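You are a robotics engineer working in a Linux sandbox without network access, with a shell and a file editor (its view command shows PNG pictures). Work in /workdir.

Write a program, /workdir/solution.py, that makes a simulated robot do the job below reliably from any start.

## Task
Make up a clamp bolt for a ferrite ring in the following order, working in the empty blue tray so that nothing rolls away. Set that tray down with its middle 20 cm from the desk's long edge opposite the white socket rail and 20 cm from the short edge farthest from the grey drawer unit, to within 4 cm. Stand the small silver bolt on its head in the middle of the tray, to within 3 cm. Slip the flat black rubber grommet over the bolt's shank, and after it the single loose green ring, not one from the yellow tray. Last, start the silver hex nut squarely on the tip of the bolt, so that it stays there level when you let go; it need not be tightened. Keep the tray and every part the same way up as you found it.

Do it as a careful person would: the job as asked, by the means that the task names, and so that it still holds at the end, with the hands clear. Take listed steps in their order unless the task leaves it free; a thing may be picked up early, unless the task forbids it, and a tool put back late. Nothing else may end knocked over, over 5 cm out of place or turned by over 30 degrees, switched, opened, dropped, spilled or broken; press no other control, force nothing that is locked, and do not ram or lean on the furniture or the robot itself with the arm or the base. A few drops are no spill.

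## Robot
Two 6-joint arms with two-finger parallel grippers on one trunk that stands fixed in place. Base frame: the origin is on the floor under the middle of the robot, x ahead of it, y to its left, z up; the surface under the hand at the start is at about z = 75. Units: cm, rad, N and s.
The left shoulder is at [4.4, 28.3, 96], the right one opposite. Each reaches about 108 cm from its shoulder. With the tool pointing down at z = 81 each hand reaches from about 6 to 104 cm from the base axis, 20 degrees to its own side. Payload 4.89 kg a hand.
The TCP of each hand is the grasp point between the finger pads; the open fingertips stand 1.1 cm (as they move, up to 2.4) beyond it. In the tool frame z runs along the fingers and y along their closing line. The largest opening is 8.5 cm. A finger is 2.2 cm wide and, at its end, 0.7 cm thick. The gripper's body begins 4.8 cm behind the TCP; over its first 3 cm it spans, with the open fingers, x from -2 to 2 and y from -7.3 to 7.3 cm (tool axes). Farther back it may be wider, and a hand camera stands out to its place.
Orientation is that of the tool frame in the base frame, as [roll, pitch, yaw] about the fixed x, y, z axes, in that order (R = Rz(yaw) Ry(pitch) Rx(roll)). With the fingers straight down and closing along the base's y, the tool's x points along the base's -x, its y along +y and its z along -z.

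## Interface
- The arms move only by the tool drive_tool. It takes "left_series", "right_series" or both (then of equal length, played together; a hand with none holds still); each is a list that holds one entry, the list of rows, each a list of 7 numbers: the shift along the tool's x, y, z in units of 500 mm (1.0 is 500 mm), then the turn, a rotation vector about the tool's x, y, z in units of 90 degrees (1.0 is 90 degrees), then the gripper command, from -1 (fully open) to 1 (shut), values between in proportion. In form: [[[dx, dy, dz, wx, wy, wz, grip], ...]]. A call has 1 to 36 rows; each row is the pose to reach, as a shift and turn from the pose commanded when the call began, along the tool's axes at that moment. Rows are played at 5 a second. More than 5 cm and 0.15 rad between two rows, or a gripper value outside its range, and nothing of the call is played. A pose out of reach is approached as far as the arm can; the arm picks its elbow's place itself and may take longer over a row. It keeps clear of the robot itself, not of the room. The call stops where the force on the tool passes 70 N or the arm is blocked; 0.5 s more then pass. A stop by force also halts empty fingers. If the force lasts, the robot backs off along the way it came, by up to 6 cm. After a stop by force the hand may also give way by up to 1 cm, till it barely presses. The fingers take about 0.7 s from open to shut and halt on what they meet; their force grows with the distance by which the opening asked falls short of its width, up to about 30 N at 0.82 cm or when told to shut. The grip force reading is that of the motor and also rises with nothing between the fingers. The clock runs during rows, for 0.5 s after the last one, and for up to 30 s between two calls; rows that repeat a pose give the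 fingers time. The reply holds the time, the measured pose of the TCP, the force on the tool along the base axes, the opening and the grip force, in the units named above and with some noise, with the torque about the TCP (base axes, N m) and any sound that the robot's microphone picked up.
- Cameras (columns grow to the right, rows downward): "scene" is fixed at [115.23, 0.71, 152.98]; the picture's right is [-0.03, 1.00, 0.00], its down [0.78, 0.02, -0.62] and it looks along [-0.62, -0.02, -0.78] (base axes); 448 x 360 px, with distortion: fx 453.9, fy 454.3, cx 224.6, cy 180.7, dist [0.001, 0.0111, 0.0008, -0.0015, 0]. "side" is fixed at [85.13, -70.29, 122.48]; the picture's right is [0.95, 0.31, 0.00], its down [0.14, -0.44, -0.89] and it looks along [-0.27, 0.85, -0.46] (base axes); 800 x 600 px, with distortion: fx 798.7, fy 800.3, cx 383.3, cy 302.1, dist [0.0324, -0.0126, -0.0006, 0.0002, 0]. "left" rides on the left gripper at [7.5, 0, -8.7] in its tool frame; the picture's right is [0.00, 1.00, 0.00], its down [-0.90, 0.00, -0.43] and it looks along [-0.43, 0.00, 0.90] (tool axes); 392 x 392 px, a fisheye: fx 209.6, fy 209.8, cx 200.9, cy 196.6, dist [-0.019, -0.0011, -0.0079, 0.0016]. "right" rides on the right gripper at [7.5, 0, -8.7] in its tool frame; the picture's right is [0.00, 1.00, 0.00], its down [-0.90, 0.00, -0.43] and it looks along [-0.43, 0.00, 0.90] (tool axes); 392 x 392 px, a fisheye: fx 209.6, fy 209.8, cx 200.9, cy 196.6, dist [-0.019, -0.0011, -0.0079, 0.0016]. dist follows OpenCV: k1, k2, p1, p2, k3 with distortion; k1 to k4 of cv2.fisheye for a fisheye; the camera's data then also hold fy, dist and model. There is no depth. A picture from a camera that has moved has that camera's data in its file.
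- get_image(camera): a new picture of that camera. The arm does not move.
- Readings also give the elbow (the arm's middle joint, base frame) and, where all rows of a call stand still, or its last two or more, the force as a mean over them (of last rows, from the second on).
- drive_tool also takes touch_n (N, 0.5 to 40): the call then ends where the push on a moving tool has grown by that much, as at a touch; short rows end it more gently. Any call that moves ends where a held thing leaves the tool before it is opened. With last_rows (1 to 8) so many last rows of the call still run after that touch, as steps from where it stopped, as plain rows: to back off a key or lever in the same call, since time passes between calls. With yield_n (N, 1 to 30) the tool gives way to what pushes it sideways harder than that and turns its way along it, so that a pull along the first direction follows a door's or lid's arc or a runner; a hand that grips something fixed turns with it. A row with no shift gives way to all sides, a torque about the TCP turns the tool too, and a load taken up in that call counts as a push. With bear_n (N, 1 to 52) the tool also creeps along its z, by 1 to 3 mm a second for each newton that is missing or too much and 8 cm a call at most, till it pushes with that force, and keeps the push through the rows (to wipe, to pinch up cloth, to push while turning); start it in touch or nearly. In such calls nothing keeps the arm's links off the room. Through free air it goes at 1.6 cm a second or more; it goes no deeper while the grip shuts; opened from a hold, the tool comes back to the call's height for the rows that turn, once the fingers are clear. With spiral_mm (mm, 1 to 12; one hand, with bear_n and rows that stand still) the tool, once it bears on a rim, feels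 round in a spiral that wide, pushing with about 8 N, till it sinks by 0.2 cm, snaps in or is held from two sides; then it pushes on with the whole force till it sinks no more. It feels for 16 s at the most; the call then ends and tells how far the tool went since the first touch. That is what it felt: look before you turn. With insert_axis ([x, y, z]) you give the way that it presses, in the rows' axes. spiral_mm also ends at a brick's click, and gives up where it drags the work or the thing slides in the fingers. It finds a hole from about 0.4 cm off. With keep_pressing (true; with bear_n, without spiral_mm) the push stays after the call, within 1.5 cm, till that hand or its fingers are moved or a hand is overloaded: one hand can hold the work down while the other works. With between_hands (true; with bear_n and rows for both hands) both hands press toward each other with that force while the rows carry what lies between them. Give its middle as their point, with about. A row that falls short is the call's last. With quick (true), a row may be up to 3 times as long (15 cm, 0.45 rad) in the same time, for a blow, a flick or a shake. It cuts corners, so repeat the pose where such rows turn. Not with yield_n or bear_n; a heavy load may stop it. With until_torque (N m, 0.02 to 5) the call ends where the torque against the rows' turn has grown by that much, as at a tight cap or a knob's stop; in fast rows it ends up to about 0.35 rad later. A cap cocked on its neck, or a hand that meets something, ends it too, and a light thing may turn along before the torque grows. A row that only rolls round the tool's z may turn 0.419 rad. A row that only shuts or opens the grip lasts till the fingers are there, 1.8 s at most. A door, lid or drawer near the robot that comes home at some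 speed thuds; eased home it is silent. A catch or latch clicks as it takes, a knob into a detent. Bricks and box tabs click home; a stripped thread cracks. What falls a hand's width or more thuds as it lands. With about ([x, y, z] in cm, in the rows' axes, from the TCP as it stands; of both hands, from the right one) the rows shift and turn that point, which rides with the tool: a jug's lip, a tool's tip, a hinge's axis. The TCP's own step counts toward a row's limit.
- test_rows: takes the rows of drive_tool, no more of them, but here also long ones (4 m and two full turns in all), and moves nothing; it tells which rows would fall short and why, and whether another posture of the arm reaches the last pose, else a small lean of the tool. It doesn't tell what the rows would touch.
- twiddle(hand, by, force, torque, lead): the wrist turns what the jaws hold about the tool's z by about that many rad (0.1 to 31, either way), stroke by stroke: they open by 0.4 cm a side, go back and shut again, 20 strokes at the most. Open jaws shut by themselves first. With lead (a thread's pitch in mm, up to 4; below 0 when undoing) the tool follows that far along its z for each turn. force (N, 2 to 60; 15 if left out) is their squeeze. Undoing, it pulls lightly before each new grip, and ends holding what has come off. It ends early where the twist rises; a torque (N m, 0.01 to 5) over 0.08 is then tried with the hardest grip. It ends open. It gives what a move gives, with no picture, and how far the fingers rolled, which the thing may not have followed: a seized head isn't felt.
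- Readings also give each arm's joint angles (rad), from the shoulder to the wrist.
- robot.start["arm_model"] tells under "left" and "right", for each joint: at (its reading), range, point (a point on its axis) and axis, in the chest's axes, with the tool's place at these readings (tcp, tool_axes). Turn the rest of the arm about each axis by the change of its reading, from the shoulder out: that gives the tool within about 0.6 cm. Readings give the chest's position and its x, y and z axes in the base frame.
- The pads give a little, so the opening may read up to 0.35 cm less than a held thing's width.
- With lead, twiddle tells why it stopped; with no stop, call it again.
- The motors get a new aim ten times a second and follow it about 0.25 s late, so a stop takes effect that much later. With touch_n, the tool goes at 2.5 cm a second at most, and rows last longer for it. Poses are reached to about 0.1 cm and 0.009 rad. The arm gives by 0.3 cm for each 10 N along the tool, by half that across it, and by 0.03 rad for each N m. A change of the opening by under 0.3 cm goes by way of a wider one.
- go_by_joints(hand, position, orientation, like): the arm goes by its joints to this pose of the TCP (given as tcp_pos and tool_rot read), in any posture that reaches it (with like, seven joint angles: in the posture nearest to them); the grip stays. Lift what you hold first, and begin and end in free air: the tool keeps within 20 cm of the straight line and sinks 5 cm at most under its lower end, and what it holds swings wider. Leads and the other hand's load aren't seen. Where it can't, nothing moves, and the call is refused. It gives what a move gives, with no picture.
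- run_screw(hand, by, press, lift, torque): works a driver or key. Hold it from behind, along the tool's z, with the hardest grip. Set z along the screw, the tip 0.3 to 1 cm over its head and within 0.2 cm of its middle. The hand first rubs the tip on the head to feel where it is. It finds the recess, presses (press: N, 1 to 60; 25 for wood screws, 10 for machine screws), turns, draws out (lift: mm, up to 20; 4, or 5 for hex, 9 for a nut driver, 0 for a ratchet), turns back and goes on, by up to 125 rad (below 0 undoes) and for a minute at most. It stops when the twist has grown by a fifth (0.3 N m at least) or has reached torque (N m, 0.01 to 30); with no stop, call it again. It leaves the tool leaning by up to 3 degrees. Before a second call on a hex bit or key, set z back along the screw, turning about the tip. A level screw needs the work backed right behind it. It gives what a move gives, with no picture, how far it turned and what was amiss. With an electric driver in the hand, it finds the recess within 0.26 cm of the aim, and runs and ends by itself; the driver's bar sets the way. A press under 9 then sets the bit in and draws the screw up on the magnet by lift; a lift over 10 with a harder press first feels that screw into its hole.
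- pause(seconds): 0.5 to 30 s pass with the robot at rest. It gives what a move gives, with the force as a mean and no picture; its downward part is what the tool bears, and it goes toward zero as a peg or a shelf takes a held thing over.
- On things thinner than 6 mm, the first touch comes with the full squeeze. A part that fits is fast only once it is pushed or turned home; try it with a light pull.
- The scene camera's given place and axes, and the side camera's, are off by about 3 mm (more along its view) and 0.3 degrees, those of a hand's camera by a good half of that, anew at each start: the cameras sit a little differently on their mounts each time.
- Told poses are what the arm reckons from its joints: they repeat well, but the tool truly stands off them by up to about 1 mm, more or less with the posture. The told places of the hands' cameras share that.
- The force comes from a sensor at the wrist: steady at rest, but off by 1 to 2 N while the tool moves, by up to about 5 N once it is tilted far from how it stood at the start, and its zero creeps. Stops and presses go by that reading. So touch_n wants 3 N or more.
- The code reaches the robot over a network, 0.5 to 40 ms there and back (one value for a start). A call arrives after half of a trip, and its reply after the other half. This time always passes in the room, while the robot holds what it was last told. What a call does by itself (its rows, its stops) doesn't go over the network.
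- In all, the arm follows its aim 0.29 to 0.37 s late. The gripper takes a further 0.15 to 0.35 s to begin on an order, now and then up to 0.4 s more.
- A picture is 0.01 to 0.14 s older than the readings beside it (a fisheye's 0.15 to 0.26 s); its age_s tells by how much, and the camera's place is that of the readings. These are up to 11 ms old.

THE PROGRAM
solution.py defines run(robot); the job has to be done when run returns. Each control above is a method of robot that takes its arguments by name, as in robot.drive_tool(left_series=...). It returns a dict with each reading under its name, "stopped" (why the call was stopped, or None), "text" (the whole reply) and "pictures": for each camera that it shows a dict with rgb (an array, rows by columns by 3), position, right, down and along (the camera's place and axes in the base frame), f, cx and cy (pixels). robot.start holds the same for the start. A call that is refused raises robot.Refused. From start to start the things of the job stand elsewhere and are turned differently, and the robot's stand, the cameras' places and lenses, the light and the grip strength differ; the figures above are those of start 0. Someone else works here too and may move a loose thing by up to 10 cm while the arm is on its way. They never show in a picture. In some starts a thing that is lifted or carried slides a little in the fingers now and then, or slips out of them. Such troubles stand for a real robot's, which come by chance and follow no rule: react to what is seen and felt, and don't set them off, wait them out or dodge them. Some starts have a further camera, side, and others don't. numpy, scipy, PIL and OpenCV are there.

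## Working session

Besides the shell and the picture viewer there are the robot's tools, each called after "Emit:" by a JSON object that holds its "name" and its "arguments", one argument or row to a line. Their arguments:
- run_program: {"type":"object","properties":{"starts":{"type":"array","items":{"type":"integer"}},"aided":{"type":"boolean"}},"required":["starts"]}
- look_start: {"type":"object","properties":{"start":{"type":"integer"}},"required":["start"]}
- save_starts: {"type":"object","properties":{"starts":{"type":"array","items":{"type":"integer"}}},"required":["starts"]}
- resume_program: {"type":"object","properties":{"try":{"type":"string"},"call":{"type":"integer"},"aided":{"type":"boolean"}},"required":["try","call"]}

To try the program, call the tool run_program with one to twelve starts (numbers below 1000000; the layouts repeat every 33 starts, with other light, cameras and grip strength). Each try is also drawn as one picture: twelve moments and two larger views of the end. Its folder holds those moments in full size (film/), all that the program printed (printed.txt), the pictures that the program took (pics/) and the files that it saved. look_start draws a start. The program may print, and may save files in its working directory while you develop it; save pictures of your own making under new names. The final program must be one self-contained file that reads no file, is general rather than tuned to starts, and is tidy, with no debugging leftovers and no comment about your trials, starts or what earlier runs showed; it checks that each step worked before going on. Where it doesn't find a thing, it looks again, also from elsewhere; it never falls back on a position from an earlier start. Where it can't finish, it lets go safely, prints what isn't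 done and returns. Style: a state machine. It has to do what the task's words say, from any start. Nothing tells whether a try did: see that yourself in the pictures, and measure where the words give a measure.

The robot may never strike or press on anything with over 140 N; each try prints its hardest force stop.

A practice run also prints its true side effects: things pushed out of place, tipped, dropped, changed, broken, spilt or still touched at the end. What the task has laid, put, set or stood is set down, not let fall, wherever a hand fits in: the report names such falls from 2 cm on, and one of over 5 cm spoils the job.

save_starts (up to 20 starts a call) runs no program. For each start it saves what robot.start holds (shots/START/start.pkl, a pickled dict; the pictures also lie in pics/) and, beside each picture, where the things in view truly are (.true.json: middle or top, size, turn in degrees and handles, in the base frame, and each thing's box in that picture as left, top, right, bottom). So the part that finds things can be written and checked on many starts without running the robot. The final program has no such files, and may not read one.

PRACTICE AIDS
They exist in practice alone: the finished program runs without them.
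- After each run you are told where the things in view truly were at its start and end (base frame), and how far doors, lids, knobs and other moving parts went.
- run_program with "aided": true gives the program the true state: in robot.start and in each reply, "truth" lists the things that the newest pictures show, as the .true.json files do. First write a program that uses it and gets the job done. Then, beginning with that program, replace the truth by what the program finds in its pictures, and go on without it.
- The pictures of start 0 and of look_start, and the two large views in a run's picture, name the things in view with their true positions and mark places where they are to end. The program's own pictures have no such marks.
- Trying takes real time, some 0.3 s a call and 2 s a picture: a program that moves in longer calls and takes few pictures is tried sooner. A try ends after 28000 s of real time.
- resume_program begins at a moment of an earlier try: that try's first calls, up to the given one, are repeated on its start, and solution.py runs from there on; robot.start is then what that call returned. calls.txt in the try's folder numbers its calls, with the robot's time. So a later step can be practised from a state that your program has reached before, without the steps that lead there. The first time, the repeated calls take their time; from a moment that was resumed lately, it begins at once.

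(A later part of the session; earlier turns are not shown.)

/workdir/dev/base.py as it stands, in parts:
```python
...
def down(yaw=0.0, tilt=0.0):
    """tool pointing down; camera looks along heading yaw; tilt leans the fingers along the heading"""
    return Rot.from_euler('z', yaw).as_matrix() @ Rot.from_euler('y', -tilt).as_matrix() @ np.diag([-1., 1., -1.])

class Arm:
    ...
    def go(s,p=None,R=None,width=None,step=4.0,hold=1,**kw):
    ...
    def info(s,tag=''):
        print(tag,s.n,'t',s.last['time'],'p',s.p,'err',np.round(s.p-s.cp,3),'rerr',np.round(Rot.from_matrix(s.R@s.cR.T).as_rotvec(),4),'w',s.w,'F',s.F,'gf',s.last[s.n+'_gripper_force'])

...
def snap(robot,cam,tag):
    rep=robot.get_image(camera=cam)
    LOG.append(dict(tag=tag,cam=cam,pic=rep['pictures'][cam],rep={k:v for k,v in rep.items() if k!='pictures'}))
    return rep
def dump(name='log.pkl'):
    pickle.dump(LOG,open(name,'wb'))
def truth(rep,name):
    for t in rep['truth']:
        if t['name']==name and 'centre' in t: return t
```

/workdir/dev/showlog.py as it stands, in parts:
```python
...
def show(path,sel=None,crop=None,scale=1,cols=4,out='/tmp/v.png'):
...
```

View /tmp/v.png

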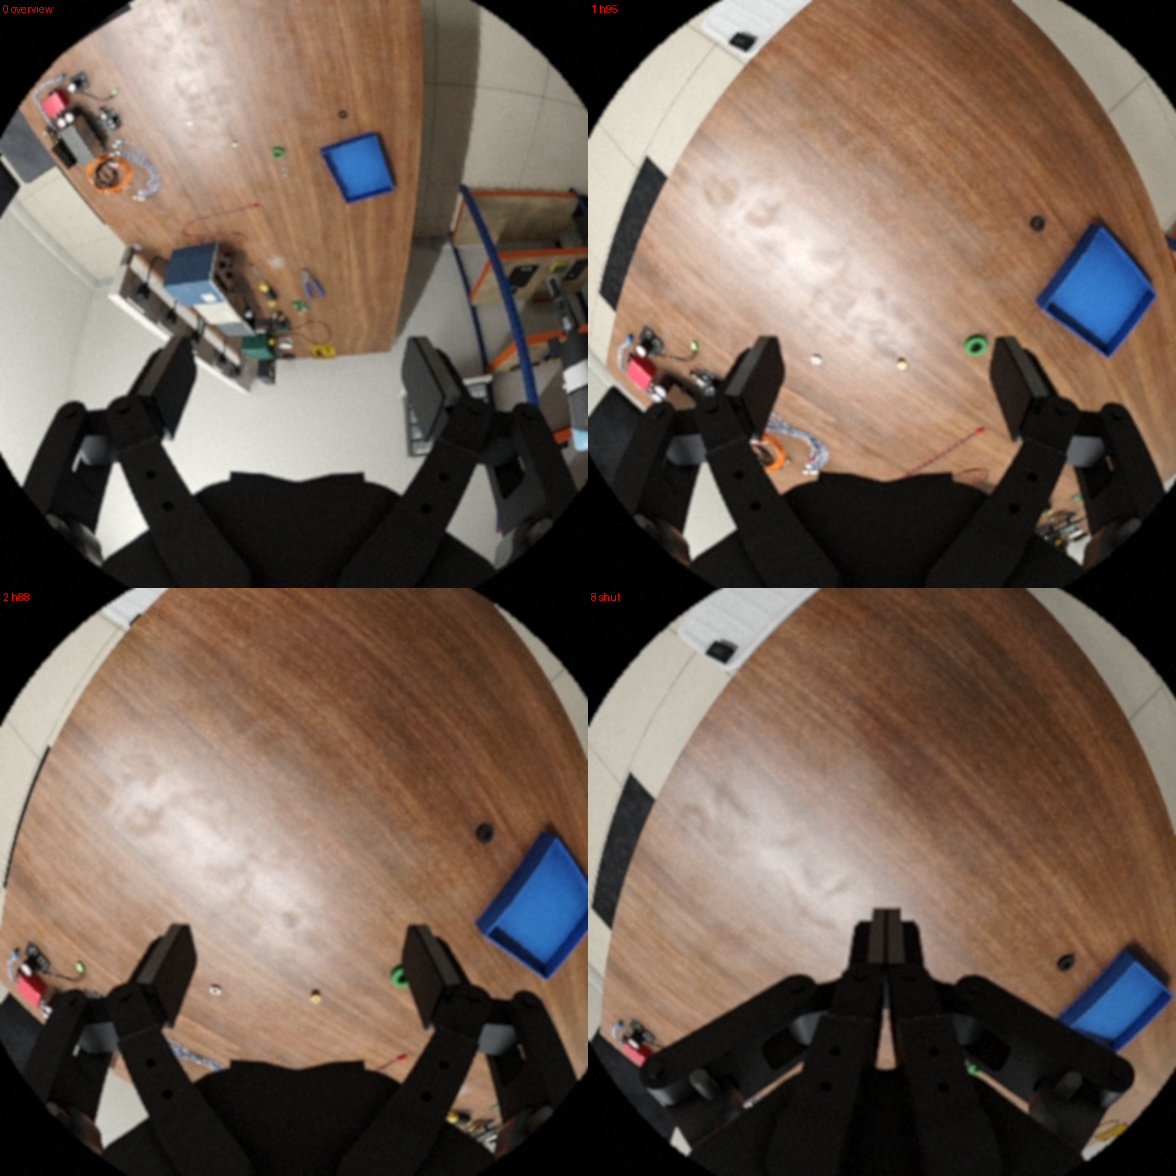

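View /tmp/v2.png

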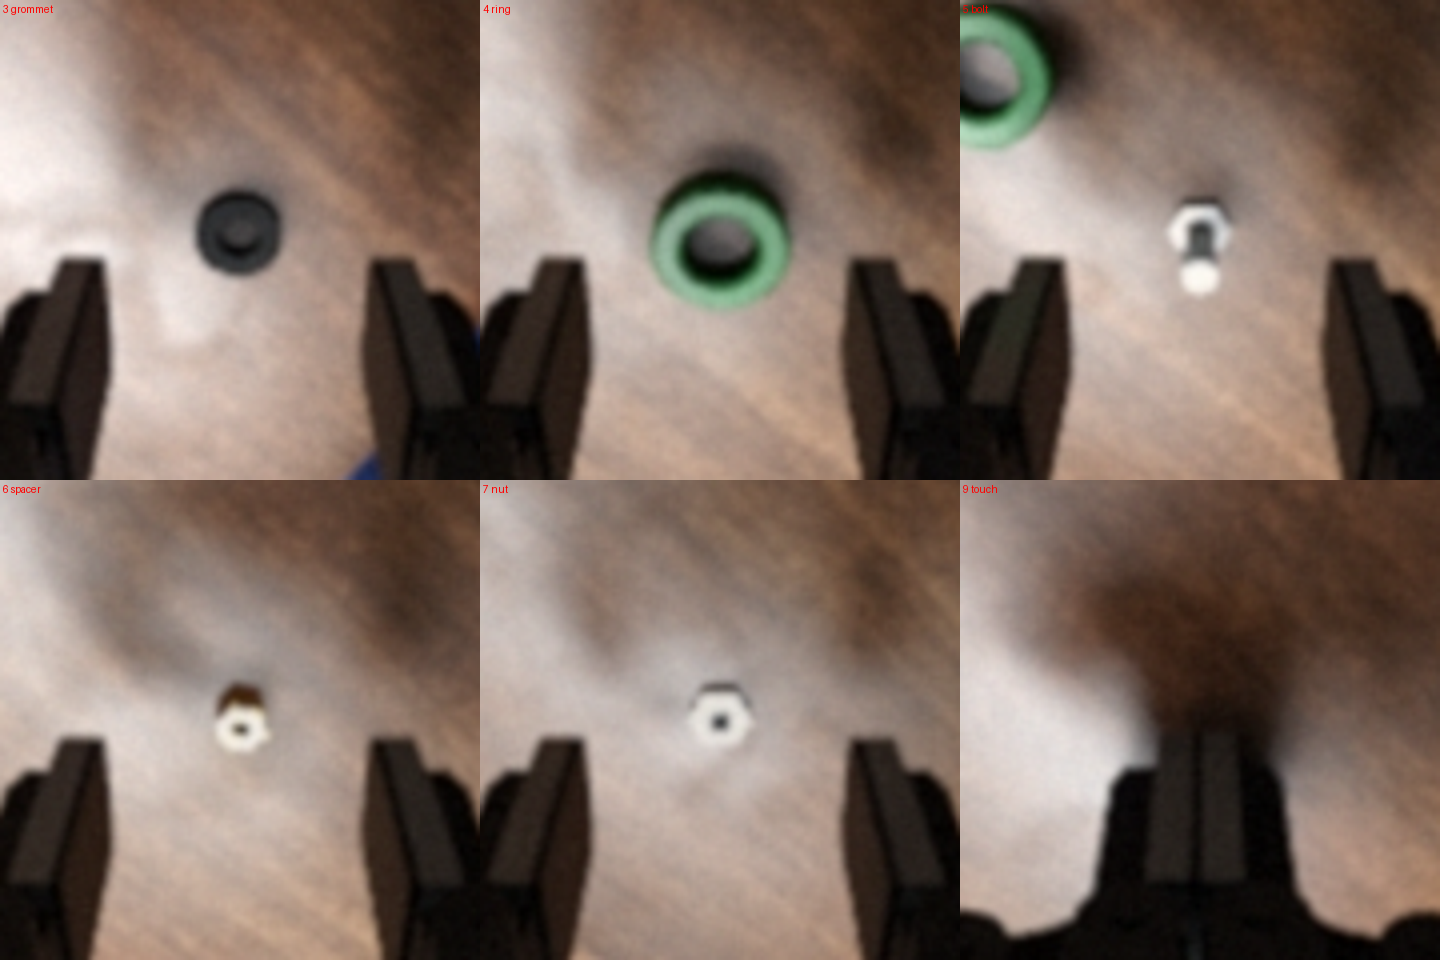

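```bash
cd /workdir; cat > dev/e2.py <<'E'
def tr(rep,tag=''):
    print('  TRUTH',tag,[(t['name'].split()[-1],t['centre'],t['yaw'],t['tilt']) for t in rep['truth'] if 'centre' in t and t['name'] in('blue board tray','M6 bolt','rubber grommet','green ferrite ring','M6 nut')])
def fine(A,p,R):
    A.go(p,R)
    for k in range(3):
        e=np.array(p)-A.p
        if np.abs(e).max()<0.025: break
        A.go(A.cp+e,R)
    A.info('fine%d'%k)
def run(robot):
    L=Arm(robot,'left'); R=Arm(robot,'right')
    T={n:truth(robot.start,n) for n in('blue board tray','M6 bolt','rubber grommet','green ferrite ring','M6 nut')}
    h=np.radians(59); n=np.array([-np.sin(h),np.cos(h),0]); c=np.array([76.2,15.3,0]); g=np.array([63.6,-7.1,0]); Z=np.array([0,0,1.])
    R.go([55,-45,100])
    p=c+5.4*n
    L.go(p+84*Z,down(h),width=3); L.go(p+78.2*Z); L.go(width=0,hold=4); L.info('tray grip'); snap(robot,'left','traygrip')
    L.go(p+82*Z); L.info('lift'); tr(snap(robot,'side','lift'))
    p=g+5.4*n
    L.go(p+82*Z,step=2.5); L.go(p+78.8*Z); L.go(p+77.8*Z,touch_n=3,step=0.2); L.info('set'); L.go(width=2.5,hold=4); L.go(p+86*Z); L.go([55,45,100],down())
    tr(snap(robot,'side','tray set'))
    for nm,w,zg,zp,hd in (('M6 bolt',0.6,0.6,0.2,0),('rubber grommet',1.6,0.1,0.6,0),('green ferrite ring',2.3,0.25,1.1,0),('M6 nut',1.0,0.1,2.2,1)):
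        q=np.array(T[nm]['centre']);q[2]=0
        Rr=down(np.radians(hd))
        R.go(q+84*Z,Rr,width=w+1.5); fine(R,q+(77.42+zg)*Z,Rr); snap(robot,'right',nm+' pre')
        if nm=='rubber grommet':
            for ww in (1.4,1.0,0.6,0): 
                R.go(width=ww,hold=5); R.info('grip %s'%ww); snap(robot,'right',nm+' g%s'%ww)
            R.go(width=1.2,hold=5)
        else: R.go(width=max(0,w-0.5),hold=5)
        R.info(nm+' grip'); snap(robot,'right',nm+' grip')
        R.go(q+82*Z); tr(snap(robot,'right',nm+' lifted')); R.info()
        R.go(g+82*Z,down(),step=2.5); snap(robot,'right',nm+' over')
        fine(R,g+(77.42+zg+2.2+0.4)*Z,down()); tr(snap(robot,'right',nm+' close')); snap(robot,'side',nm+' close')
        R.go(R.cp-(2.6-zp+0.25)*Z,touch_n=3,step=0.15); R.info('down'); tr(snap(robot,'right',nm+' down'));snap(robot,'side',nm+' down')
        R.go(width=w+1.2,hold=4); R.go(g+80.5*Z); tr(snap(robot,'right',nm+' after'));snap(robot,'side',nm+' after'); R.go(g+84*Z)
    dump()
E
cat dev/base.py dev/e2.py > solution.py
```

```text
(no output)
```

Emit:
{"name": "run_program", "arguments": {
  "starts": [0],
  "aided": true
}}

```text
start 0: the program ran to its end; ended at 127 s after 120 calls; force stops 0; side effects: nut tipped; picture: runs/005_start0/film.png
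truly, at the start (base frame, cm): blue board tray middle [76.2, 15.3, 76.1], turned -121.0 degrees; desk top top [120.2, 21.2, 75.0], turned -135.0 degrees; M6 bolt middle [85.6, 3.4, 76.0], turned 61.0 degrees; blue board tray top [76.2, 15.3, 75.2], turned -121.0 degrees; rubber grommet middle [68.4, 4.8, 75.2], turned -36.0 degrees; green ferrite ring middle [82.4, -0.3, 75.5], turned -39.0 degrees; M6 nut middle [84.6, -18.5, 75.2], turned 61.0 degrees; green plug middle [83.6, -35.4, 75.3], turned -98.0 degrees; brass spacer middle [84.8, -8.6, 75.5], turned -135.0 degrees; transformer wire middle [85.6, -39.5, 75.3]; transformer wire middle [85.9, -39.5, 75.3]; driver dust cap middle [88.3, -37.3, 75.8], turned -43.0 degrees; gate transformer board middle [83.8, -44.4, 76.4], turned 40.0 degrees; driver board middle [90.8, -35.0, 76.0], turned 47.0 degrees; power bridge board middle [95.4, -40.6, 77.8], turned 45.0 degrees
truly, at the end (base frame, cm): blue board tray middle [63.6, -7.2, 76.1], turned -121.0 degrees; desk top top [120.2, 21.2, 75.0], turned -135.0 degrees; M6 bolt middle [63.5, -6.9, 76.2], turned 65.0 degrees; blue board tray top [63.6, -7.2, 75.2], turned -121.0 degrees; rubber grommet middle [60.0, 6.2, 75.2], turned -39.0 degrees; green ferrite ring middle [63.5, -6.8, 75.7], turned -43.0 degrees; M6 nut middle [64.0, -7.3, 76.7], turned 44.0 degrees; brass spacer middle [84.8, -8.6, 75.5], turned -135.0 degrees; green plug middle [83.6, -35.4, 75.3], turned -98.0 degrees; supply lead plug middle [98.0, 3.1, 75.3], turned -135.0 degrees; driver board middle [90.8, -35.0, 76.0], turned 47.0 degrees; driver dust cap middle [88.3, -37.3, 75.8], turned -43.0 degrees; transformer wire middle [85.6, -39.5, 75.3]; transformer wire middle [85.9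, -39.5, 75.3]; number 4 gate lead middle [99.9, -23.5, 75.2]; number 3 gate lead middle [101.4, -24.2, 75.3]
.7 p [63.54 -7.02 80.25] err [-0.01 -0.   -0.06] rerr [ 0.0006  0.002  -0.0016] w 2.36 F [ 0.1 -0.1  0.1] gf 14.7
  TRUTH  [('tray', [63.6, -7.2, 76.1], -121.0, 0), ('bolt', [63.5, -7.1, 76.2], 66.0, 0), ('grommet', [60.0, 6.2, 75.2], -39.0, 0), ('ring', [63.5, -7.0, 78.1], -40.0, 0), ('nut', [84.6, -18.5, 75.2], 61.0, 0)]
down right t 105.0 p [63.55 -7.01 78.53] err [-0.    0.01 -0.03] rerr [ 0.0006  0.002  -0.0016] w 2.36 F [ 0.2  0.5 -0.5] gf 14.2
  TRUTH  [('tray', [63.6, -7.2, 76.1], -121.0, 0), ('bolt', [63.5, -7.1, 76.2], 66.0, 0), ('grommet', [60.0, 6.2, 75.2], -39.0, 0), ('ring', [63.5, -7.0, 76.4], -40.0, 0), ('nut', [84.6, -18.5, 75.2], 61.0, 0)]
  TRUTH  [('tray', [63.6, -7.2, 76.1], -121.0, 0), ('bolt', [63.5, -7.0, 76.2], 65.0, 0), ('grommet', [60.0, 6.2, 75.2], -39.0, 0), ('ring', [63.5, -6.8, 75.7], -43.0, 0), ('nut', [84.6, -18.5, 75.2], 61.0, 0)]
fine0 right t 112.9 p [ 84.6  -18.5   77.52] err [0. 0. 0.] rerr [ 0.0005 -0.004   0.0001] w 2.57 F [ 0.  -0.4 -0.4] gf 0.0
M6 nut grip right t 115.6 p [ 84.61 -18.5   77.52] err [0.01 0.   0.  ] rerr [ 0.0005 -0.004   0.0001] w 1.0 F [-0.3  0.  -0.5] gf 14.7
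  TRUTH  [('tray', [63.6, -7.2, 76.1], -121.0, 0), ('bolt', [63.5, -7.0, 76.2], 65.0, 0), ('grommet', [60.0, 6.2, 75.2], -39.0, 0), ('ring', [63.5, -6.8, 75.7], -43.0, 0), ('nut', [84.6, -18.5, 79.7], 61.0, 1)]
 right t 116.9 p [ 84.6  -18.5   81.99] err [ 0.    0.   -0.01] rerr [ 0.0004 -0.002   0.0001] w 1.0 F [ 0.1  0.9 -0.7] gf 14.7
fine0 right t 121.0 p [63.62 -7.09 80.13] err [0.02 0.01 0.01] rerr [0.0004 0.     0.0004] w 1.0 F [ 0.5 -0.1  0.2] gf 15.0
  TRUTH  [('tray', [63.6, -7.2, 76.1], -121.0, 0), ('bolt', [63.5, -7.0, 76.2], 65.0, 0), ('grommet', [60.0, 6.2, 75.2], -39.0, 0), ('ring', [63.5, -6.8, 75.7], -43.0, 0), ('nut', [63.6, -7.1, 77.9], 60.0, 1)]
STOP stopped in row 6 (right hand): the force on the tool changed by as much as was asked; the commanded pose now lies on the row's line, as far along as the tool got
down right t 122.8 p [63.65 -7.06 79.76] err [0. 0. 0.] rerr [0. 0. 0.] w 1.0 F [0.2 0.4 1.4] gf 15.0
  TRUTH  [('tray', [63.6, -7.2, 76.1], -121.0, 0), ('bolt', [63.5, -6.9, 76.2], 65.0, 0), ('grommet', [60.0, 6.2, 75.2], -39.0, 0), ('ring', [63.5, -6.8, 75.7], -43.0, 0), ('nut', [63.7, -7.1, 77.5], 60.0, 1)]
  TRUTH  [('tray', [63.6, -7.2, 76.1], -121.0, 0), ('bolt', [63.5, -6.9, 76.2], 65.0, 0), ('grommet', [60.0, 6.2, 75.2], -39.0, 0), ('ring', [63.5, -6.8, 75.7], -43.0, 0), ('nut', [64.0, -7.3, 76.7], 44.0, 90)]
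```

```bash
cd /workdir; grep -v "^STOP" runs/005_start0/printed.txt | cut -c1-230 | head -40; python3 -c "
from dev.showlog import *
L=pickle.load(open('runs/005_start0/log.pkl','rb'))
sel=[i for i,e in enumerate(L) if e['cam']=='right' and ('grommet' not in e['tag'])]
show('runs/005_start0/log.pkl',sel,crop=(160,165,245,250),scale=3,cols=7,out='/tmp/v2.png')
"
```

```text
tray grip left t 8.3 p [71.63 18.06 78.22] err [ 0.059 -0.021  0.02 ] rerr [-0.0013 -0.0022 -0.0032] w 0.2 F [0.4 0.8 0.3] gf 23.4
lift left t 9.4 p [71.62 18.06 81.99] err [ 0.049 -0.021 -0.01 ] rerr [-0.0003 -0.0005 -0.0032] w 0.2 F [ 0.9  0.5 -0.7] gf 23.5
  TRUTH  [('tray', [76.2, 15.2, 79.9], -121.0, 0), ('bolt', [85.6, 3.4, 76.0], 61.0, 0), ('grommet', [68.4, 4.8, 75.2], -36.0, 0), ('ring', [82.4, -0.3, 75.5], -39.0, 0), ('nut', [84.6, -18.5, 75.2], 61.0, 0)]
set left t 15.3 p [59.03 -4.33 78.21] err [0. 0. 0.] rerr [0. 0. 0.] w 0.2 F [-0.1  0.6  0.8] gf 24.3
  TRUTH  [('tray', [63.6, -7.2, 76.1], -121.0, 0), ('bolt', [85.6, 3.4, 76.0], 61.0, 0), ('grommet', [68.4, 4.8, 75.2], -36.0, 0), ('ring', [82.4, -0.3, 75.5], -39.0, 0), ('nut', [84.6, -18.5, 75.2], 61.0, 0)]
fine2 right t 30.9 p [85.65  3.38 78.06] err [ 0.08 -0.04  0.02] rerr [0.0006 0.002  0.0004] w 2.07 F [-0.4 -0.4 -0.5] gf 0.1
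M6 bolt grip right t 33.4 p [85.65  3.38 78.05] err [ 0.08 -0.04  0.01] rerr [0.0006 0.002  0.0004] w 0.56 F [ 0.  -0.1 -0.6] gf 28.7
  TRUTH  [('tray', [63.6, -7.2, 76.1], -121.0, 0), ('bolt', [85.5, 3.4, 79.9], 66.0, 0), ('grommet', [68.4, 4.8, 75.2], -36.0, 0), ('ring', [82.4, -0.3, 75.5], -39.0, 0), ('nut', [84.6, -18.5, 75.2], 61.0, 0)]
 right t 34.5 p [85.6   3.41 81.98] err [ 0.    0.01 -0.02] rerr [-0.0016  0.002   0.0004] w 0.56 F [ 0.7  0.5 -0.2] gf 28.4
fine2 right t 41.9 p [63.6  -7.09 80.68] err [ 0.03 -0.01 -0.  ] rerr [0.0006 0.002  0.0004] w 0.56 F [-0.4  0.3 -0.7] gf 28.5
  TRUTH  [('tray', [63.6, -7.2, 76.1], -121.0, 0), ('bolt', [63.5, -7.1, 78.6], 66.0, 0), ('grommet', [68.4, 4.8, 75.2], -36.0, 0), ('ring', [82.4, -0.3, 75.5], -39.0, 0), ('nut', [84.6, -18.5, 75.2], 61.0, 0)]
down right t 46.3 p [63.57 -7.05 78.3 ] err [0. 0. 0.] rerr [0. 0. 0.] w 0.56 F [0.2 1.  0.5] gf 27.9
  TRUTH  [('tray', [63.6, -7.2, 76.1], -121.0, 0), ('bolt', [63.5, -7.1, 76.2], 66.0, 0), ('grommet', [68.4, 4.8, 75.2], -36.0, 0), ('ring', [82.4, -0.3, 75.5], -39.0, 0), ('nut', [84.6, -18.5, 75.2], 61.0, 0)]
  TRUTH  [('tray', [63.6, -7.2, 76.1], -121.0, 0), ('bolt', [63.5, -7.1, 76.2], 66.0, 0), ('grommet', [68.4, 4.8, 75.2], -36.0, 0), ('ring', [82.4, -0.3, 75.5], -39.0, 0), ('nut', [84.6, -18.5, 75.2], 61.0, 0)]
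fine2 right t 57.3 p [68.38  4.78 77.52] err [-0.07  0.   -0.03] rerr [ 0.0006  0.002  -0.0016] w 3.08 F [ 0.  -0.1 -0.3] gf 0.0
grip 1.4 right t 59.7 p [68.49  4.77 77.53] err [ 0.04 -0.01 -0.02] rerr [ 0.0006  0.002  -0.0016] w 1.39 F [ 0.2  0.3 -0.3] gf 0.0
grip 1.0 right t 61.6 p [68.49  4.77 77.53] err [ 0.04 -0.01 -0.02] rerr [ 0.0006  0.002  -0.0016] w 1.0 F [ 0.1  0.  -0.2] gf 0.0
grip 0.6 right t 63.5 p [68.49  4.77 77.53] err [ 0.04 -0.01 -0.02] rerr [ 0.0006  0.002  -0.0016] w 0.59 F [-0.4  0.6 -0.2] gf 0.0
grip 0 right t 65.7 p [68.49  4.77 77.53] err [ 0.04 -0.01 -0.02] rerr [ 0.0006  0.002  -0.0016] w 0.0 F [ 0.2  0.5 -0.6] gf 23.1
rubber grommet grip right t 68.0 p [68.49  4.77 77.53] err [ 0.04 -0.01 -0.02] rerr [ 0.0006  0.002  -0.0016] w 1.21 F [ 0.2  0.5 -0.2] gf 0.0
  TRUTH  [('tray', [63.6, -7.2, 76.1], -121.0, 0), ('bolt', [63.5, -7.1, 76.2], 66.0, 0), ('grommet', [60.0, 6.2, 75.2], -39.0, 0), ('ring', [82.4, -0.3, 75.5], -39.0, 0), ('nut', [84.6, -18.5, 75.2], 61.0, 0)]
 right t 69.3 p [68.39  4.77 81.97] err [-0.01 -0.03 -0.03] rerr [ 0.0006  0.002  -0.0016] w 1.21 F [ 0.   0.1 -0.5] gf 0.3
fine2 right t 75.9 p [63.55 -7.04 80.11] err [ 0.01 -0.    0.01] rerr [ 0.0006  0.002  -0.0016] w 1.21 F [ 0.1  1.3 -0.8] gf 0.0
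  TRUTH  [('tray', [63.6, -7.2, 76.1], -121.0, 0), ('bolt', [63.5, -7.1, 76.2], 66.0, 0), ('grommet', [60.0, 6.2, 75.2], -39.0, 0), ('ring', [82.4, -0.3, 75.5], -39.0, 0), ('nut', [84.6, -18.5, 75.2], 61.0, 0)]
down right t 79.9 p [63.54 -7.05 77.83] err [ 0.   -0.01 -0.02] rerr [ 0.0006  0.002  -0.0016] w 1.21 F [-0.3  0.1  0.3] gf 0.0
  TRUTH  [('tray', [63.6, -7.2, 76.1], -121.0, 0), ('bolt', [63.5, -7.1, 76.2], 66.0, 0), ('grommet', [60.0, 6.2, 75.2], -39.0, 0), ('ring', [82.4, -0.3, 75.5], -39.0, 0), ('nut', [84.6, -18.5, 75.2], 61.0, 0)]
  TRUTH  [('tray', [63.6, -7.2, 76.1], -121.0, 0), ('bolt', [63.5, -7.1, 76.2], 66.0, 0), ('grommet', [60.0, 6.2, 75.2], -39.0, 0), ('ring', [82.4, -0.3, 75.5], -39.0, 0), ('nut', [84.6, -18.5, 75.2], 61.0, 0)]
fine2 right t 90.8 p [82.48 -0.29 77.64] err [ 0.04 -0.02 -0.05] rerr [ 0.0006  0.002  -0.0016] w 3.81 F [-0.6  0.5 -0.9] gf 0.1
green ferrite ring grip right t 93.4 p [82.48 -0.29 77.63] err [ 0.04 -0.02 -0.06] rerr [ 0.0006  0.002  -0.0016] w 2.36 F [-0.7  0.3 -0.4] gf 14.8
  TRUTH  [('tray', [63.6, -7.2, 76.1], -121.0, 0), ('bolt', [63.5, -7.1, 76.2], 66.0, 0), ('grommet', [60.0, 6.2, 75.2], -39.0, 0), ('ring', [82.4, -0.3, 79.8], -39.0, 0), ('nut', [84.6, -18.5, 75.2], 61.0, 0)]
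 right t 94.7 p [82.42 -0.31 81.97] err [ 0.02 -0.01 -0.03] rerr [ 0.0006  0.002  -0.0016] w 2.36 F [ 0.2  0.7 -1. ] gf 14.6
fine2 right t 101.7 p [63.54 -7.02 80.25] err [-0.01 -0.   -0.06] rerr [ 0.0006  0.002  -0.0016] w 2.36 F [ 0.1 -0.1  0.1] gf 14.7
  TRUTH  [('tray', [63.6, -7.2, 76.1], -121.0, 0), ('bolt', [63.5, -7.1, 76.2], 66.0, 0), ('grommet', [60.0, 6.2, 75.2], -39.0, 0), ('ring', [63.5, -7.0, 78.1], -40.0, 0), ('nut', [84.6, -18.5, 75.2], 61.0, 0)]
down right t 105.0 p [63.55 -7.01 78.53] err [-0.    0.01 -0.03] rerr [ 0.0006  0.002  -0.0016] w 2.36 F [ 0.2  0.5 -0.5] gf 14.2
  TRUTH  [('tray', [63.6, -7.2, 76.1], -121.0, 0), ('bolt', [63.5, -7.1, 76.2], 66.0, 0), ('grommet', [60.0, 6.2, 75.2], -39.0, 0), ('ring', [63.5, -7.0, 76.4], -40.0, 0), ('nut', [84.6, -18.5, 75.2], 61.0, 0)]
  TRUTH  [('tray', [63.6, -7.2, 76.1], -121.0, 0), ('bolt', [63.5, -7.0, 76.2], 65.0, 0), ('grommet', [60.0, 6.2, 75.2], -39.0, 0), ('ring', [63.5, -6.8, 75.7], -43.0, 0), ('nut', [84.6, -18.5, 75.2], 61.0, 0)]
fine0 right t 112.9 p [ 84.6  -18.5   77.52] err [0. 0. 0.] rerr [ 0.0005 -0.004   0.0001] w 2.57 F [ 0.  -0.4 -0.4] gf 0.0
M6 nut grip right t 115.6 p [ 84.61 -18.5   77.52] err [0.01 0.   0.  ] rerr [ 0.0005 -0.004   0.0001] w 1.0 F [-0.3  0.  -0.5] gf 14.7
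  TRUTH  [('tray', [63.6, -7.2, 76.1], -121.0, 0), ('bolt', [63.5, -7.0, 76.2], 65.0, 0), ('grommet', [60.0, 6.2, 75.2], -39.0, 0), ('ring', [63.5, -6.8, 75.7], -43.0, 0), ('nut', [84.6, -18.5, 79.7], 61.0, 1)]
 right t 116.9 p [ 84.6  -18.5   81.99] err [ 0.    0.   -0.01] rerr [ 0.0004 -0.002   0.0001] w 1.0 F [ 0.1  0.9 -0.7] gf 14.7
```

View /tmp/v2.png

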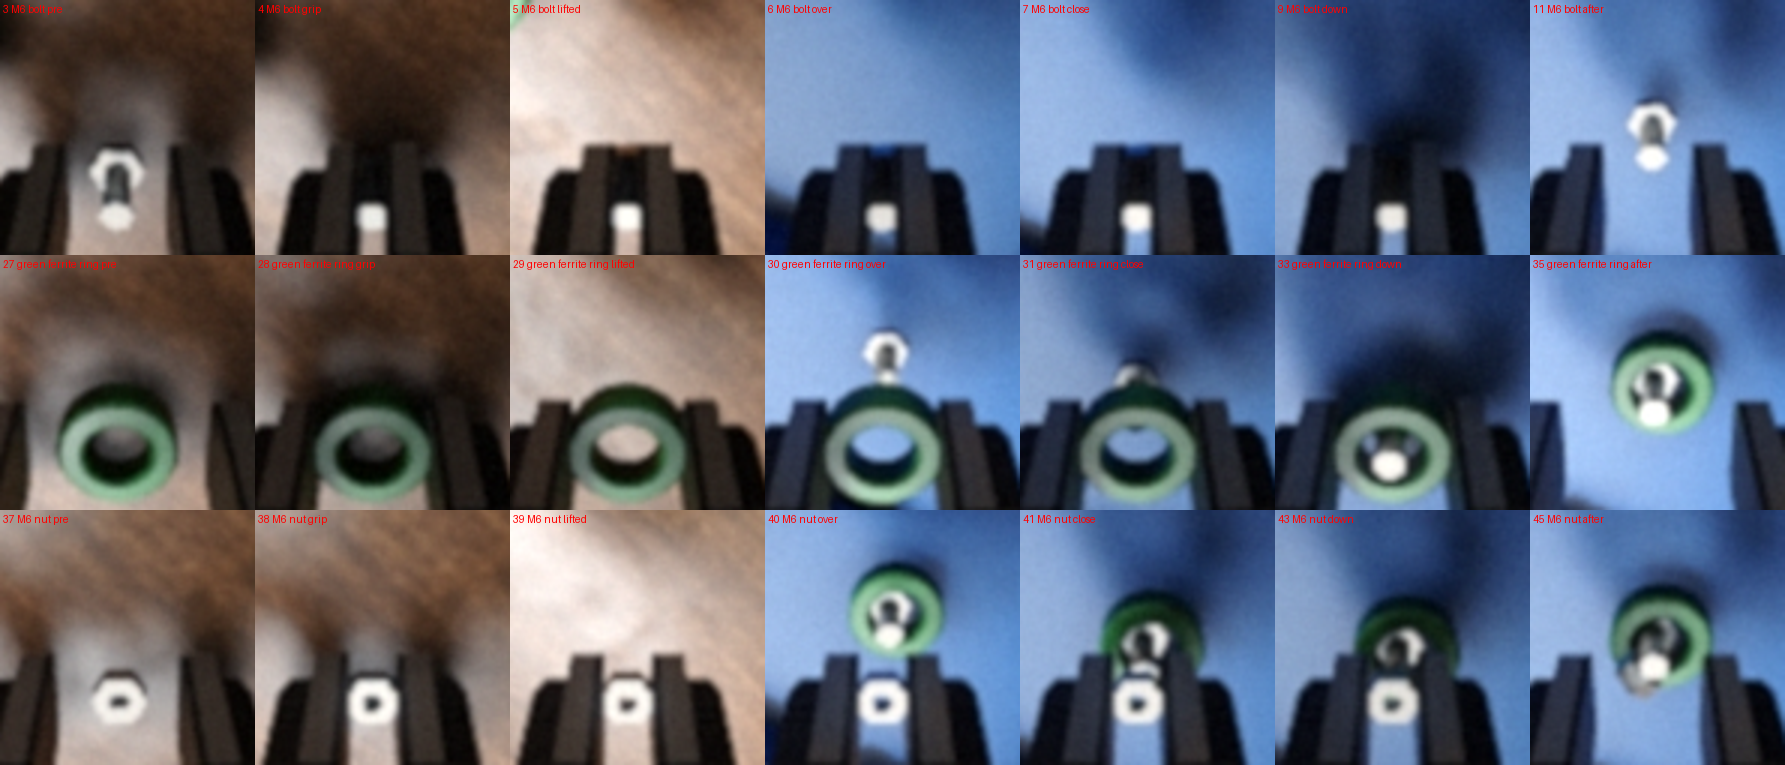

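```bash
cd /workdir; cat > dev/e3.py <<'E'
def tr(rep,tag=''):
    print('  TRUTH',tag,[(t['name'].split()[-1],t['centre'],t['yaw'],t['tilt']) for t in rep['truth'] if 'centre' in t and t['name'] in('blue board tray','M6 bolt','rubber grommet','green ferrite ring','M6 nut')])
def run(robot):
    L=Arm(robot,'left'); R=Arm(robot,'right'); Z=np.array([0,0,1.])
    L.go([50,50,105])
    p=np.array([63.6,-7.1,84.])
    R.go(p,down()); R.info('a')
    for k in range(3): R.go(); R.info('hold')
    for k in range(10): R.go(R.cp+[0.02,0,0]); R.info('x+')
    for k in range(10): R.go(R.cp-[0.02,0,0]); R.info('x-')
    for k in range(10): R.go(R.cp-[0,0,0.2]); R.info('z-')
    for k in range(4): R.go(R.cp+[0,0,0.2]); R.info('z+')
    cam=robot.start['pictures']['side']
    for nm,w,zg,hd in (('M6 bolt',0.6,0.9,0),('rubber grommet',1.6,0.1,0),('green ferrite ring',2.3,0.25,0),('M6 nut',1.0,0.1,1)):
        q=np.array(truth(snap(robot,'scene','t'),nm)['centre']);q[2]=0
        Rr=down(np.radians(hd))
        R.go(q+84*Z,Rr,width=w+1.5)
        q=np.array(truth(snap(robot,'scene','t'),nm)['centre']);q[2]=0
        R.go(q+84*Z); R.go(q+(77.42+zg)*Z,Rr)
        if nm=='rubber grommet':
            for ww in (1.4,1.0,0.6,0): 
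                R.go(width=ww,hold=5); R.info('grip %s'%ww); snap(robot,'right',nm+' g%s'%ww)
        else: R.go(width=max(0,w-0.5),hold=5)
        R.go(q+90*Z)
        v=cam['position']+cam['along']*11
        h=np.arctan2(cam['along'][1],cam['along'][0])-np.pi
        for tl in (0.45,-0.5):
            Rv=down(h,tl)
            R.go(v+cam['along']*10,Rv); R.go(v-Rv[:,2]*2.2,Rv); R.info('view'); snap(robot,'side',nm)
        R.go(v+cam['along']*10);R.go(q+90*Z,Rr); R.go(q+(77.45+zg)*Z); R.go(width=w+1.5,hold=4); R.go(q+84*Z)
    dump()
E
cat dev/base.py dev/e3.py > solution.py
```

```text
(no output)
```

Emit:
{"name": "run_program", "arguments": {
  "starts": [0],
  "aided": true
}}

```text
start 0: the program ran to its end; ended at 165 s after 118 calls; force stops 4, the hardest at 90 N; side effects: none; picture: runs/006_start0/film.png
truly, at the start (base frame, cm): blue board tray middle [76.2, 15.3, 76.1], turned -121.0 degrees; desk top top [120.2, 21.2, 75.0], turned -135.0 degrees; M6 bolt middle [85.6, 3.4, 76.0], turned 61.0 degrees; blue board tray top [76.2, 15.3, 75.2], turned -121.0 degrees; rubber grommet middle [68.4, 4.8, 75.2], turned -36.0 degrees; green ferrite ring middle [82.4, -0.3, 75.5], turned -39.0 degrees; M6 nut middle [84.6, -18.5, 75.2], turned 61.0 degrees; green plug middle [83.6, -35.4, 75.3], turned -98.0 degrees; brass spacer middle [84.8, -8.6, 75.5], turned -135.0 degrees; transformer wire middle [85.6, -39.5, 75.3]; transformer wire middle [85.9, -39.5, 75.3]; driver dust cap middle [88.3, -37.3, 75.8], turned -43.0 degrees; gate transformer board middle [83.8, -44.4, 76.4], turned 40.0 degrees; driver board middle [90.8, -35.0, 76.0], turned 47.0 degrees; power bridge board middle [95.4, -40.6, 77.8], turned 45.0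 degrees
truly, at the end (base frame, cm): blue board tray middle [76.1, 16.1, 76.1], turned -120.0 degrees; desk top top [120.2, 21.2, 75.0], turned -135.0 degrees; M6 bolt middle [83.4, 8.3, 76.0], turned 62.0 degrees; blue board tray top [76.1, 16.1, 75.2], turned -120.0 degrees; rubber grommet middle [65.9, 13.3, 75.2], turned -36.0 degrees; green ferrite ring middle [79.8, 7.5, 75.5], turned -47.0 degrees; M6 nut middle [82.0, -9.8, 75.2], turned 61.0 degrees; brass spacer middle [84.8, -8.6, 75.5], turned -135.0 degrees; driver power lead middle [99.9, -23.3, 75.2]; number 4 gate lead middle [99.9, -23.5, 75.2]; 4A gate lead plug middle [95.1, -31.8, 75.3], turned -155.0 degrees; green plug middle [83.6, -35.4, 75.3], turned -98.0 degrees; number 2 gate lead middle [100.7, -24.2, 75.3]; driver board middle [90.8, -35.0, 76.0], turned 47.0 degrees; number 3 gate lead middle [101.4, -24.2, 75.3]; number 1 gate lead middle [102.0, -24.1, 75.2]
4.7 p [63.61 -7.16 82.61] err [ 0.01 -0.06  0.01] rerr [0.0006 0.     0.0004] w 8.52 F [ 0.4  0.6 -0.6] gf 0.0
z+ right t 45.8 p [63.59 -7.17 82.81] err [-0.01 -0.07  0.01] rerr [0.0006 0.     0.0004] w 8.52 F [ 0.   0.5 -1.5] gf 0.0
view right t 60.2 p [ 81.41 -60.33 116.24] err [-0.427 -0.26  -3.188] rerr [ 0.0037 -0.005  -0.0017] w 0.56 F [ 0.5 -1.1  0.3] gf 27.9
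view right t 64.0 p [ 79.98 -55.98 111.87] err [-2.474  6.005 -7.508] rerr [ 0.0014 -0.0075 -0.0056] w 0.56 F [ 0.4  1.4 -0.5] gf 28.5
STOP stopped in row 4 (right hand): the force on the tool passed its limit at 82 N (the readings are from after the stop); the commanded pose is now the measured one
grip 1.4 right t 82.2 p [68.36  4.8  77.59] err [-0.04  0.    0.07] rerr [-0.0026 -0.002  -0.0036] w 1.6 F [-0.7  0.4  1.1] gf 4.9
grip 1.0 right t 84.6 p [68.36  4.8  77.6 ] err [-0.04  0.    0.08] rerr [-0.0026 -0.002  -0.0036] w 1.6 F [-0.7  0.4  0.3] gf 17.1
grip 0.6 right t 86.5 p [68.36  4.8  77.6 ] err [-0.04  0.    0.08] rerr [-0.0026 -0.002  -0.0036] w 1.6 F [-0.7  0.4  0.2] gf 29.9
grip 0 right t 88.4 p [68.36  4.8  77.6 ] err [-0.04  0.    0.08] rerr [-0.0026 -0.002  -0.0036] w 1.6 F [-0.7  0.3  0.1] gf 29.6
view right t 95.8 p [ 81.78 -60.14 119.33] err [-0.057 -0.07  -0.098] rerr [0.0019 0.004  0.0029] w 1.6 F [ 0.1 -0.5 -0.2] gf 29.7
view right t 99.3 p [ 79.57 -53.69 113.47] err [-2.884  8.295 -5.908] rerr [ 0.0019 -0.0027 -0.0012] w 1.6 F [ 0.2  0.9 -1.2] gf 30.0
STOP stopped in row 5 (right hand): the force on the tool passed its limit at 90 N (the readings are from after the stop); the commanded pose is now the measured one
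view right t 124.5 p [ 81.77 -60.16 119.48] err [-0.067 -0.09   0.052] rerr [ 0.0023 -0.0007  0.0032] w 2.36 F [ 0.4 -0.7  0. ] gf 14.3
view right t 128.2 p [ 79.6  -53.54 113.57] err [-2.854  8.445 -5.808] rerr [-0.0009 -0.0036  0.0008] w 2.36 F [-0.1  1.1 -0.5] gf 14.4
STOP stopped in row 4 (right hand): the force on the tool passed its limit at 70 N (the readings are from after the stop); the commanded pose is now the measured one
view right t 151.6 p [ 81.92 -59.99 119.38] err [ 0.083  0.08  -0.048] rerr [ 0.0005  0.0017 -0.0012] w 1.0 F [ 0.3 -0.7 -1. ] gf 19.1
view right t 155.2 p [ 79.69 -53.32 113.47] err [-2.764  8.665 -5.908] rerr [-0.0048  0.0018 -0.0008] w 1.0 F [-0.7  1.2 -0.6] gf 18.8
STOP stopped in row 4 (right hand): the force on the tool passed its limit at 70 N (the readings are from after the stop); the commanded pose is now the measured one
```

```bash
cd /workdir; grep -v "^STOP" runs/006_start0/printed.txt | cut -c1-110 | head -38; python3 -c "
from dev.showlog import *
L=pickle.load(open('runs/006_start0/log.pkl','rb'))
sel=[i for i,e in enumerate(L) if e['cam']=='side']
show('runs/006_start0/log.pkl',sel[::2],crop=(233,170,533,520),scale=1.5,cols=4,out='/tmp/v2.png')
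"
```

```text
a right t 4.7 p [63.57 -7.16 83.98] err [-0.03 -0.06 -0.02] rerr [0.0006 0.     0.0004] w 8.52 F [-0.4  1.3  0
hold right t 5.8 p [63.59 -7.18 84.  ] err [-0.01 -0.08  0.  ] rerr [0.0006 0.     0.0004] w 8.52 F [0.3 0.9 0
hold right t 6.9 p [63.59 -7.18 84.  ] err [-0.01 -0.08  0.  ] rerr [0.0006 0.     0.0004] w 8.52 F [-0.2  1. 
hold right t 8.0 p [63.59 -7.18 84.  ] err [-0.01 -0.08  0.  ] rerr [0.0006 0.     0.0004] w 8.52 F [-0.3  0.7
x+ right t 9.1 p [63.59 -7.18 84.  ] err [-0.03 -0.08  0.  ] rerr [0.0006 0.     0.0004] w 8.52 F [ 0.   0.8 -
x+ right t 10.2 p [63.59 -7.18 84.  ] err [-0.05 -0.08  0.  ] rerr [0.0006 0.     0.0004] w 8.52 F [ 0.1  0.7 
x+ right t 11.3 p [63.69 -7.18 83.99] err [ 0.03 -0.08 -0.01] rerr [0.0006 0.     0.0004] w 8.52 F [-0.7  0.9 
x+ right t 12.4 p [63.69 -7.17 83.99] err [ 0.01 -0.07 -0.01] rerr [0.0006 0.     0.0004] w 8.52 F [-0.5  1.  
x+ right t 13.6 p [63.69 -7.17 83.99] err [-0.01 -0.07 -0.01] rerr [0.0006 0.     0.0004] w 8.52 F [-0.1  1.  
x+ right t 14.7 p [63.69 -7.17 83.99] err [-0.03 -0.07 -0.01] rerr [0.0006 0.     0.0004] w 8.52 F [-0.2  0.6 
x+ right t 15.8 p [63.69 -7.17 83.99] err [-0.05 -0.07 -0.01] rerr [0.0006 0.     0.0004] w 8.52 F [0.  0.8 0.
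x+ right t 16.9 p [63.81 -7.17 84.  ] err [ 0.05 -0.07  0.  ] rerr [0.0006 0.     0.0004] w 8.52 F [ 0.2  0.5 
x+ right t 18.0 p [63.81 -7.17 84.  ] err [ 0.03 -0.07  0.  ] rerr [0.0006 0.     0.0004] w 8.52 F [ 0.2  0.5 
x+ right t 19.1 p [63.81 -7.17 84.  ] err [ 0.01 -0.07  0.  ] rerr [0.0006 0.     0.0004] w 8.52 F [ 0.1  0.2 
x- right t 20.2 p [63.81 -7.17 84.  ] err [ 0.03 -0.07  0.  ] rerr [0.0006 0.     0.0004] w 8.52 F [ 0.   0.5 
x- right t 21.3 p [63.81 -7.17 84.  ] err [ 0.05 -0.07  0.  ] rerr [0.0006 0.     0.0004] w 8.52 F [ 0.2  0.3 
x- right t 22.4 p [63.81 -7.17 84.  ] err [ 0.07 -0.07  0.  ] rerr [0.0006 0.     0.0004] w 8.52 F [ 0.3  0.2 
x- right t 23.6 p [63.81 -7.17 84.  ] err [ 0.09 -0.07  0.  ] rerr [0.0006 0.     0.0004] w 8.52 F [0.  0.1 0.
x- right t 24.7 p [63.7  -7.17 84.  ] err [-0.   -0.07  0.  ] rerr [0.0006 0.     0.0004] w 8.52 F [ 0.6  0.5 
x- right t 25.8 p [63.71 -7.17 84.  ] err [ 0.03 -0.07  0.  ] rerr [0.0006 0.     0.0004] w 8.52 F [ 0.8  0.4 
x- right t 26.9 p [63.71 -7.17 84.  ] err [ 0.05 -0.07  0.  ] rerr [0.0006 0.     0.0004] w 8.52 F [ 1.1  1.  
x- right t 28.0 p [63.71 -7.17 84.  ] err [ 0.07 -0.07  0.  ] rerr [0.0006 0.     0.0004] w 8.52 F [ 0.9  0.5 
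x- right t 29.1 p [63.71 -7.17 84.  ] err [ 0.09 -0.07  0.  ] rerr [0.0006 0.     0.0004] w 8.52 F [0.7 0.4 0.
x- right t 30.2 p [63.58 -7.16 84.  ] err [-0.02 -0.06  0.  ] rerr [0.0006 0.     0.0004] w 8.52 F [0.3 0.6 0.
z- right t 31.3 p [63.6  -7.17 83.79] err [ 0.   -0.07 -0.01] rerr [0.0006 0.     0.0004] w 8.52 F [ 0.1  0.  
z- right t 32.4 p [63.58 -7.18 83.6 ] err [-0.02 -0.08  0.  ] rerr [0.0006 0.     0.0004] w 8.52 F [ 0.2 -0.1 
z- right t 33.6 p [63.59 -7.18 83.39] err [-0.01 -0.08 -0.01] rerr [0.0006 0.     0.0004] w 8.52 F [ 0.5  0.8 
z- right t 34.7 p [63.59 -7.18 83.17] err [-0.01 -0.08 -0.03] rerr [0.0006 0.     0.0004] w 8.52 F [ 0.5  0.6 
z- right t 35.8 p [63.6  -7.15 82.99] err [ 0.   -0.05 -0.01] rerr [0.0006 0.     0.0004] w 8.52 F [0.1 0.3 0.
z- right t 36.9 p [63.6  -7.15 82.82] err [ 0.   -0.05  0.02] rerr [0.0006 0.     0.0004] w 8.52 F [-0.5  1.  
z- right t 38.0 p [63.58 -7.17 82.62] err [-0.02 -0.07  0.02] rerr [0.0006 0.     0.0004] w 8.52 F [-0.6  0.1 
z- right t 39.1 p [63.6  -7.17 82.4 ] err [ 0.   -0.07  0.  ] rerr [0.0006 0.     0.0004] w 8.52 F [-0.2  0.2 
z- right t 40.2 p [63.59 -7.16 82.21] err [-0.01 -0.06  0.01] rerr [0.0006 0.     0.0004] w 8.52 F [-0.4  0.  
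z- right t 41.3 p [63.59 -7.17 81.98] err [-0.01 -0.07 -0.02] rerr [0.0006 0.     0.0004] w 8.52 F [0.4 0.6 0.
z+ right t 42.4 p [63.57 -7.16 82.2 ] err [-0.03 -0.06  0.  ] rerr [0.0006 0.     0.0004] w 8.52 F [ 0.2  0.  
z+ right t 43.5 p [63.58 -7.17 82.4 ] err [-0.02 -0.07  0.  ] rerr [0.0006 0.     0.0004] w 8.52 F [ 0.4  0.2 
z+ right t 44.7 p [63.61 -7.16 82.61] err [ 0.01 -0.06  0.01] rerr [0.0006 0.     0.0004] w 8.52 F [ 0.4  0.6 
z+ right t 45.8 p [63.59 -7.17 82.81] err [-0.01 -0.07  0.01] rerr [0.0006 0.     0.0004] w 8.52 F [ 0.   0.5 
```

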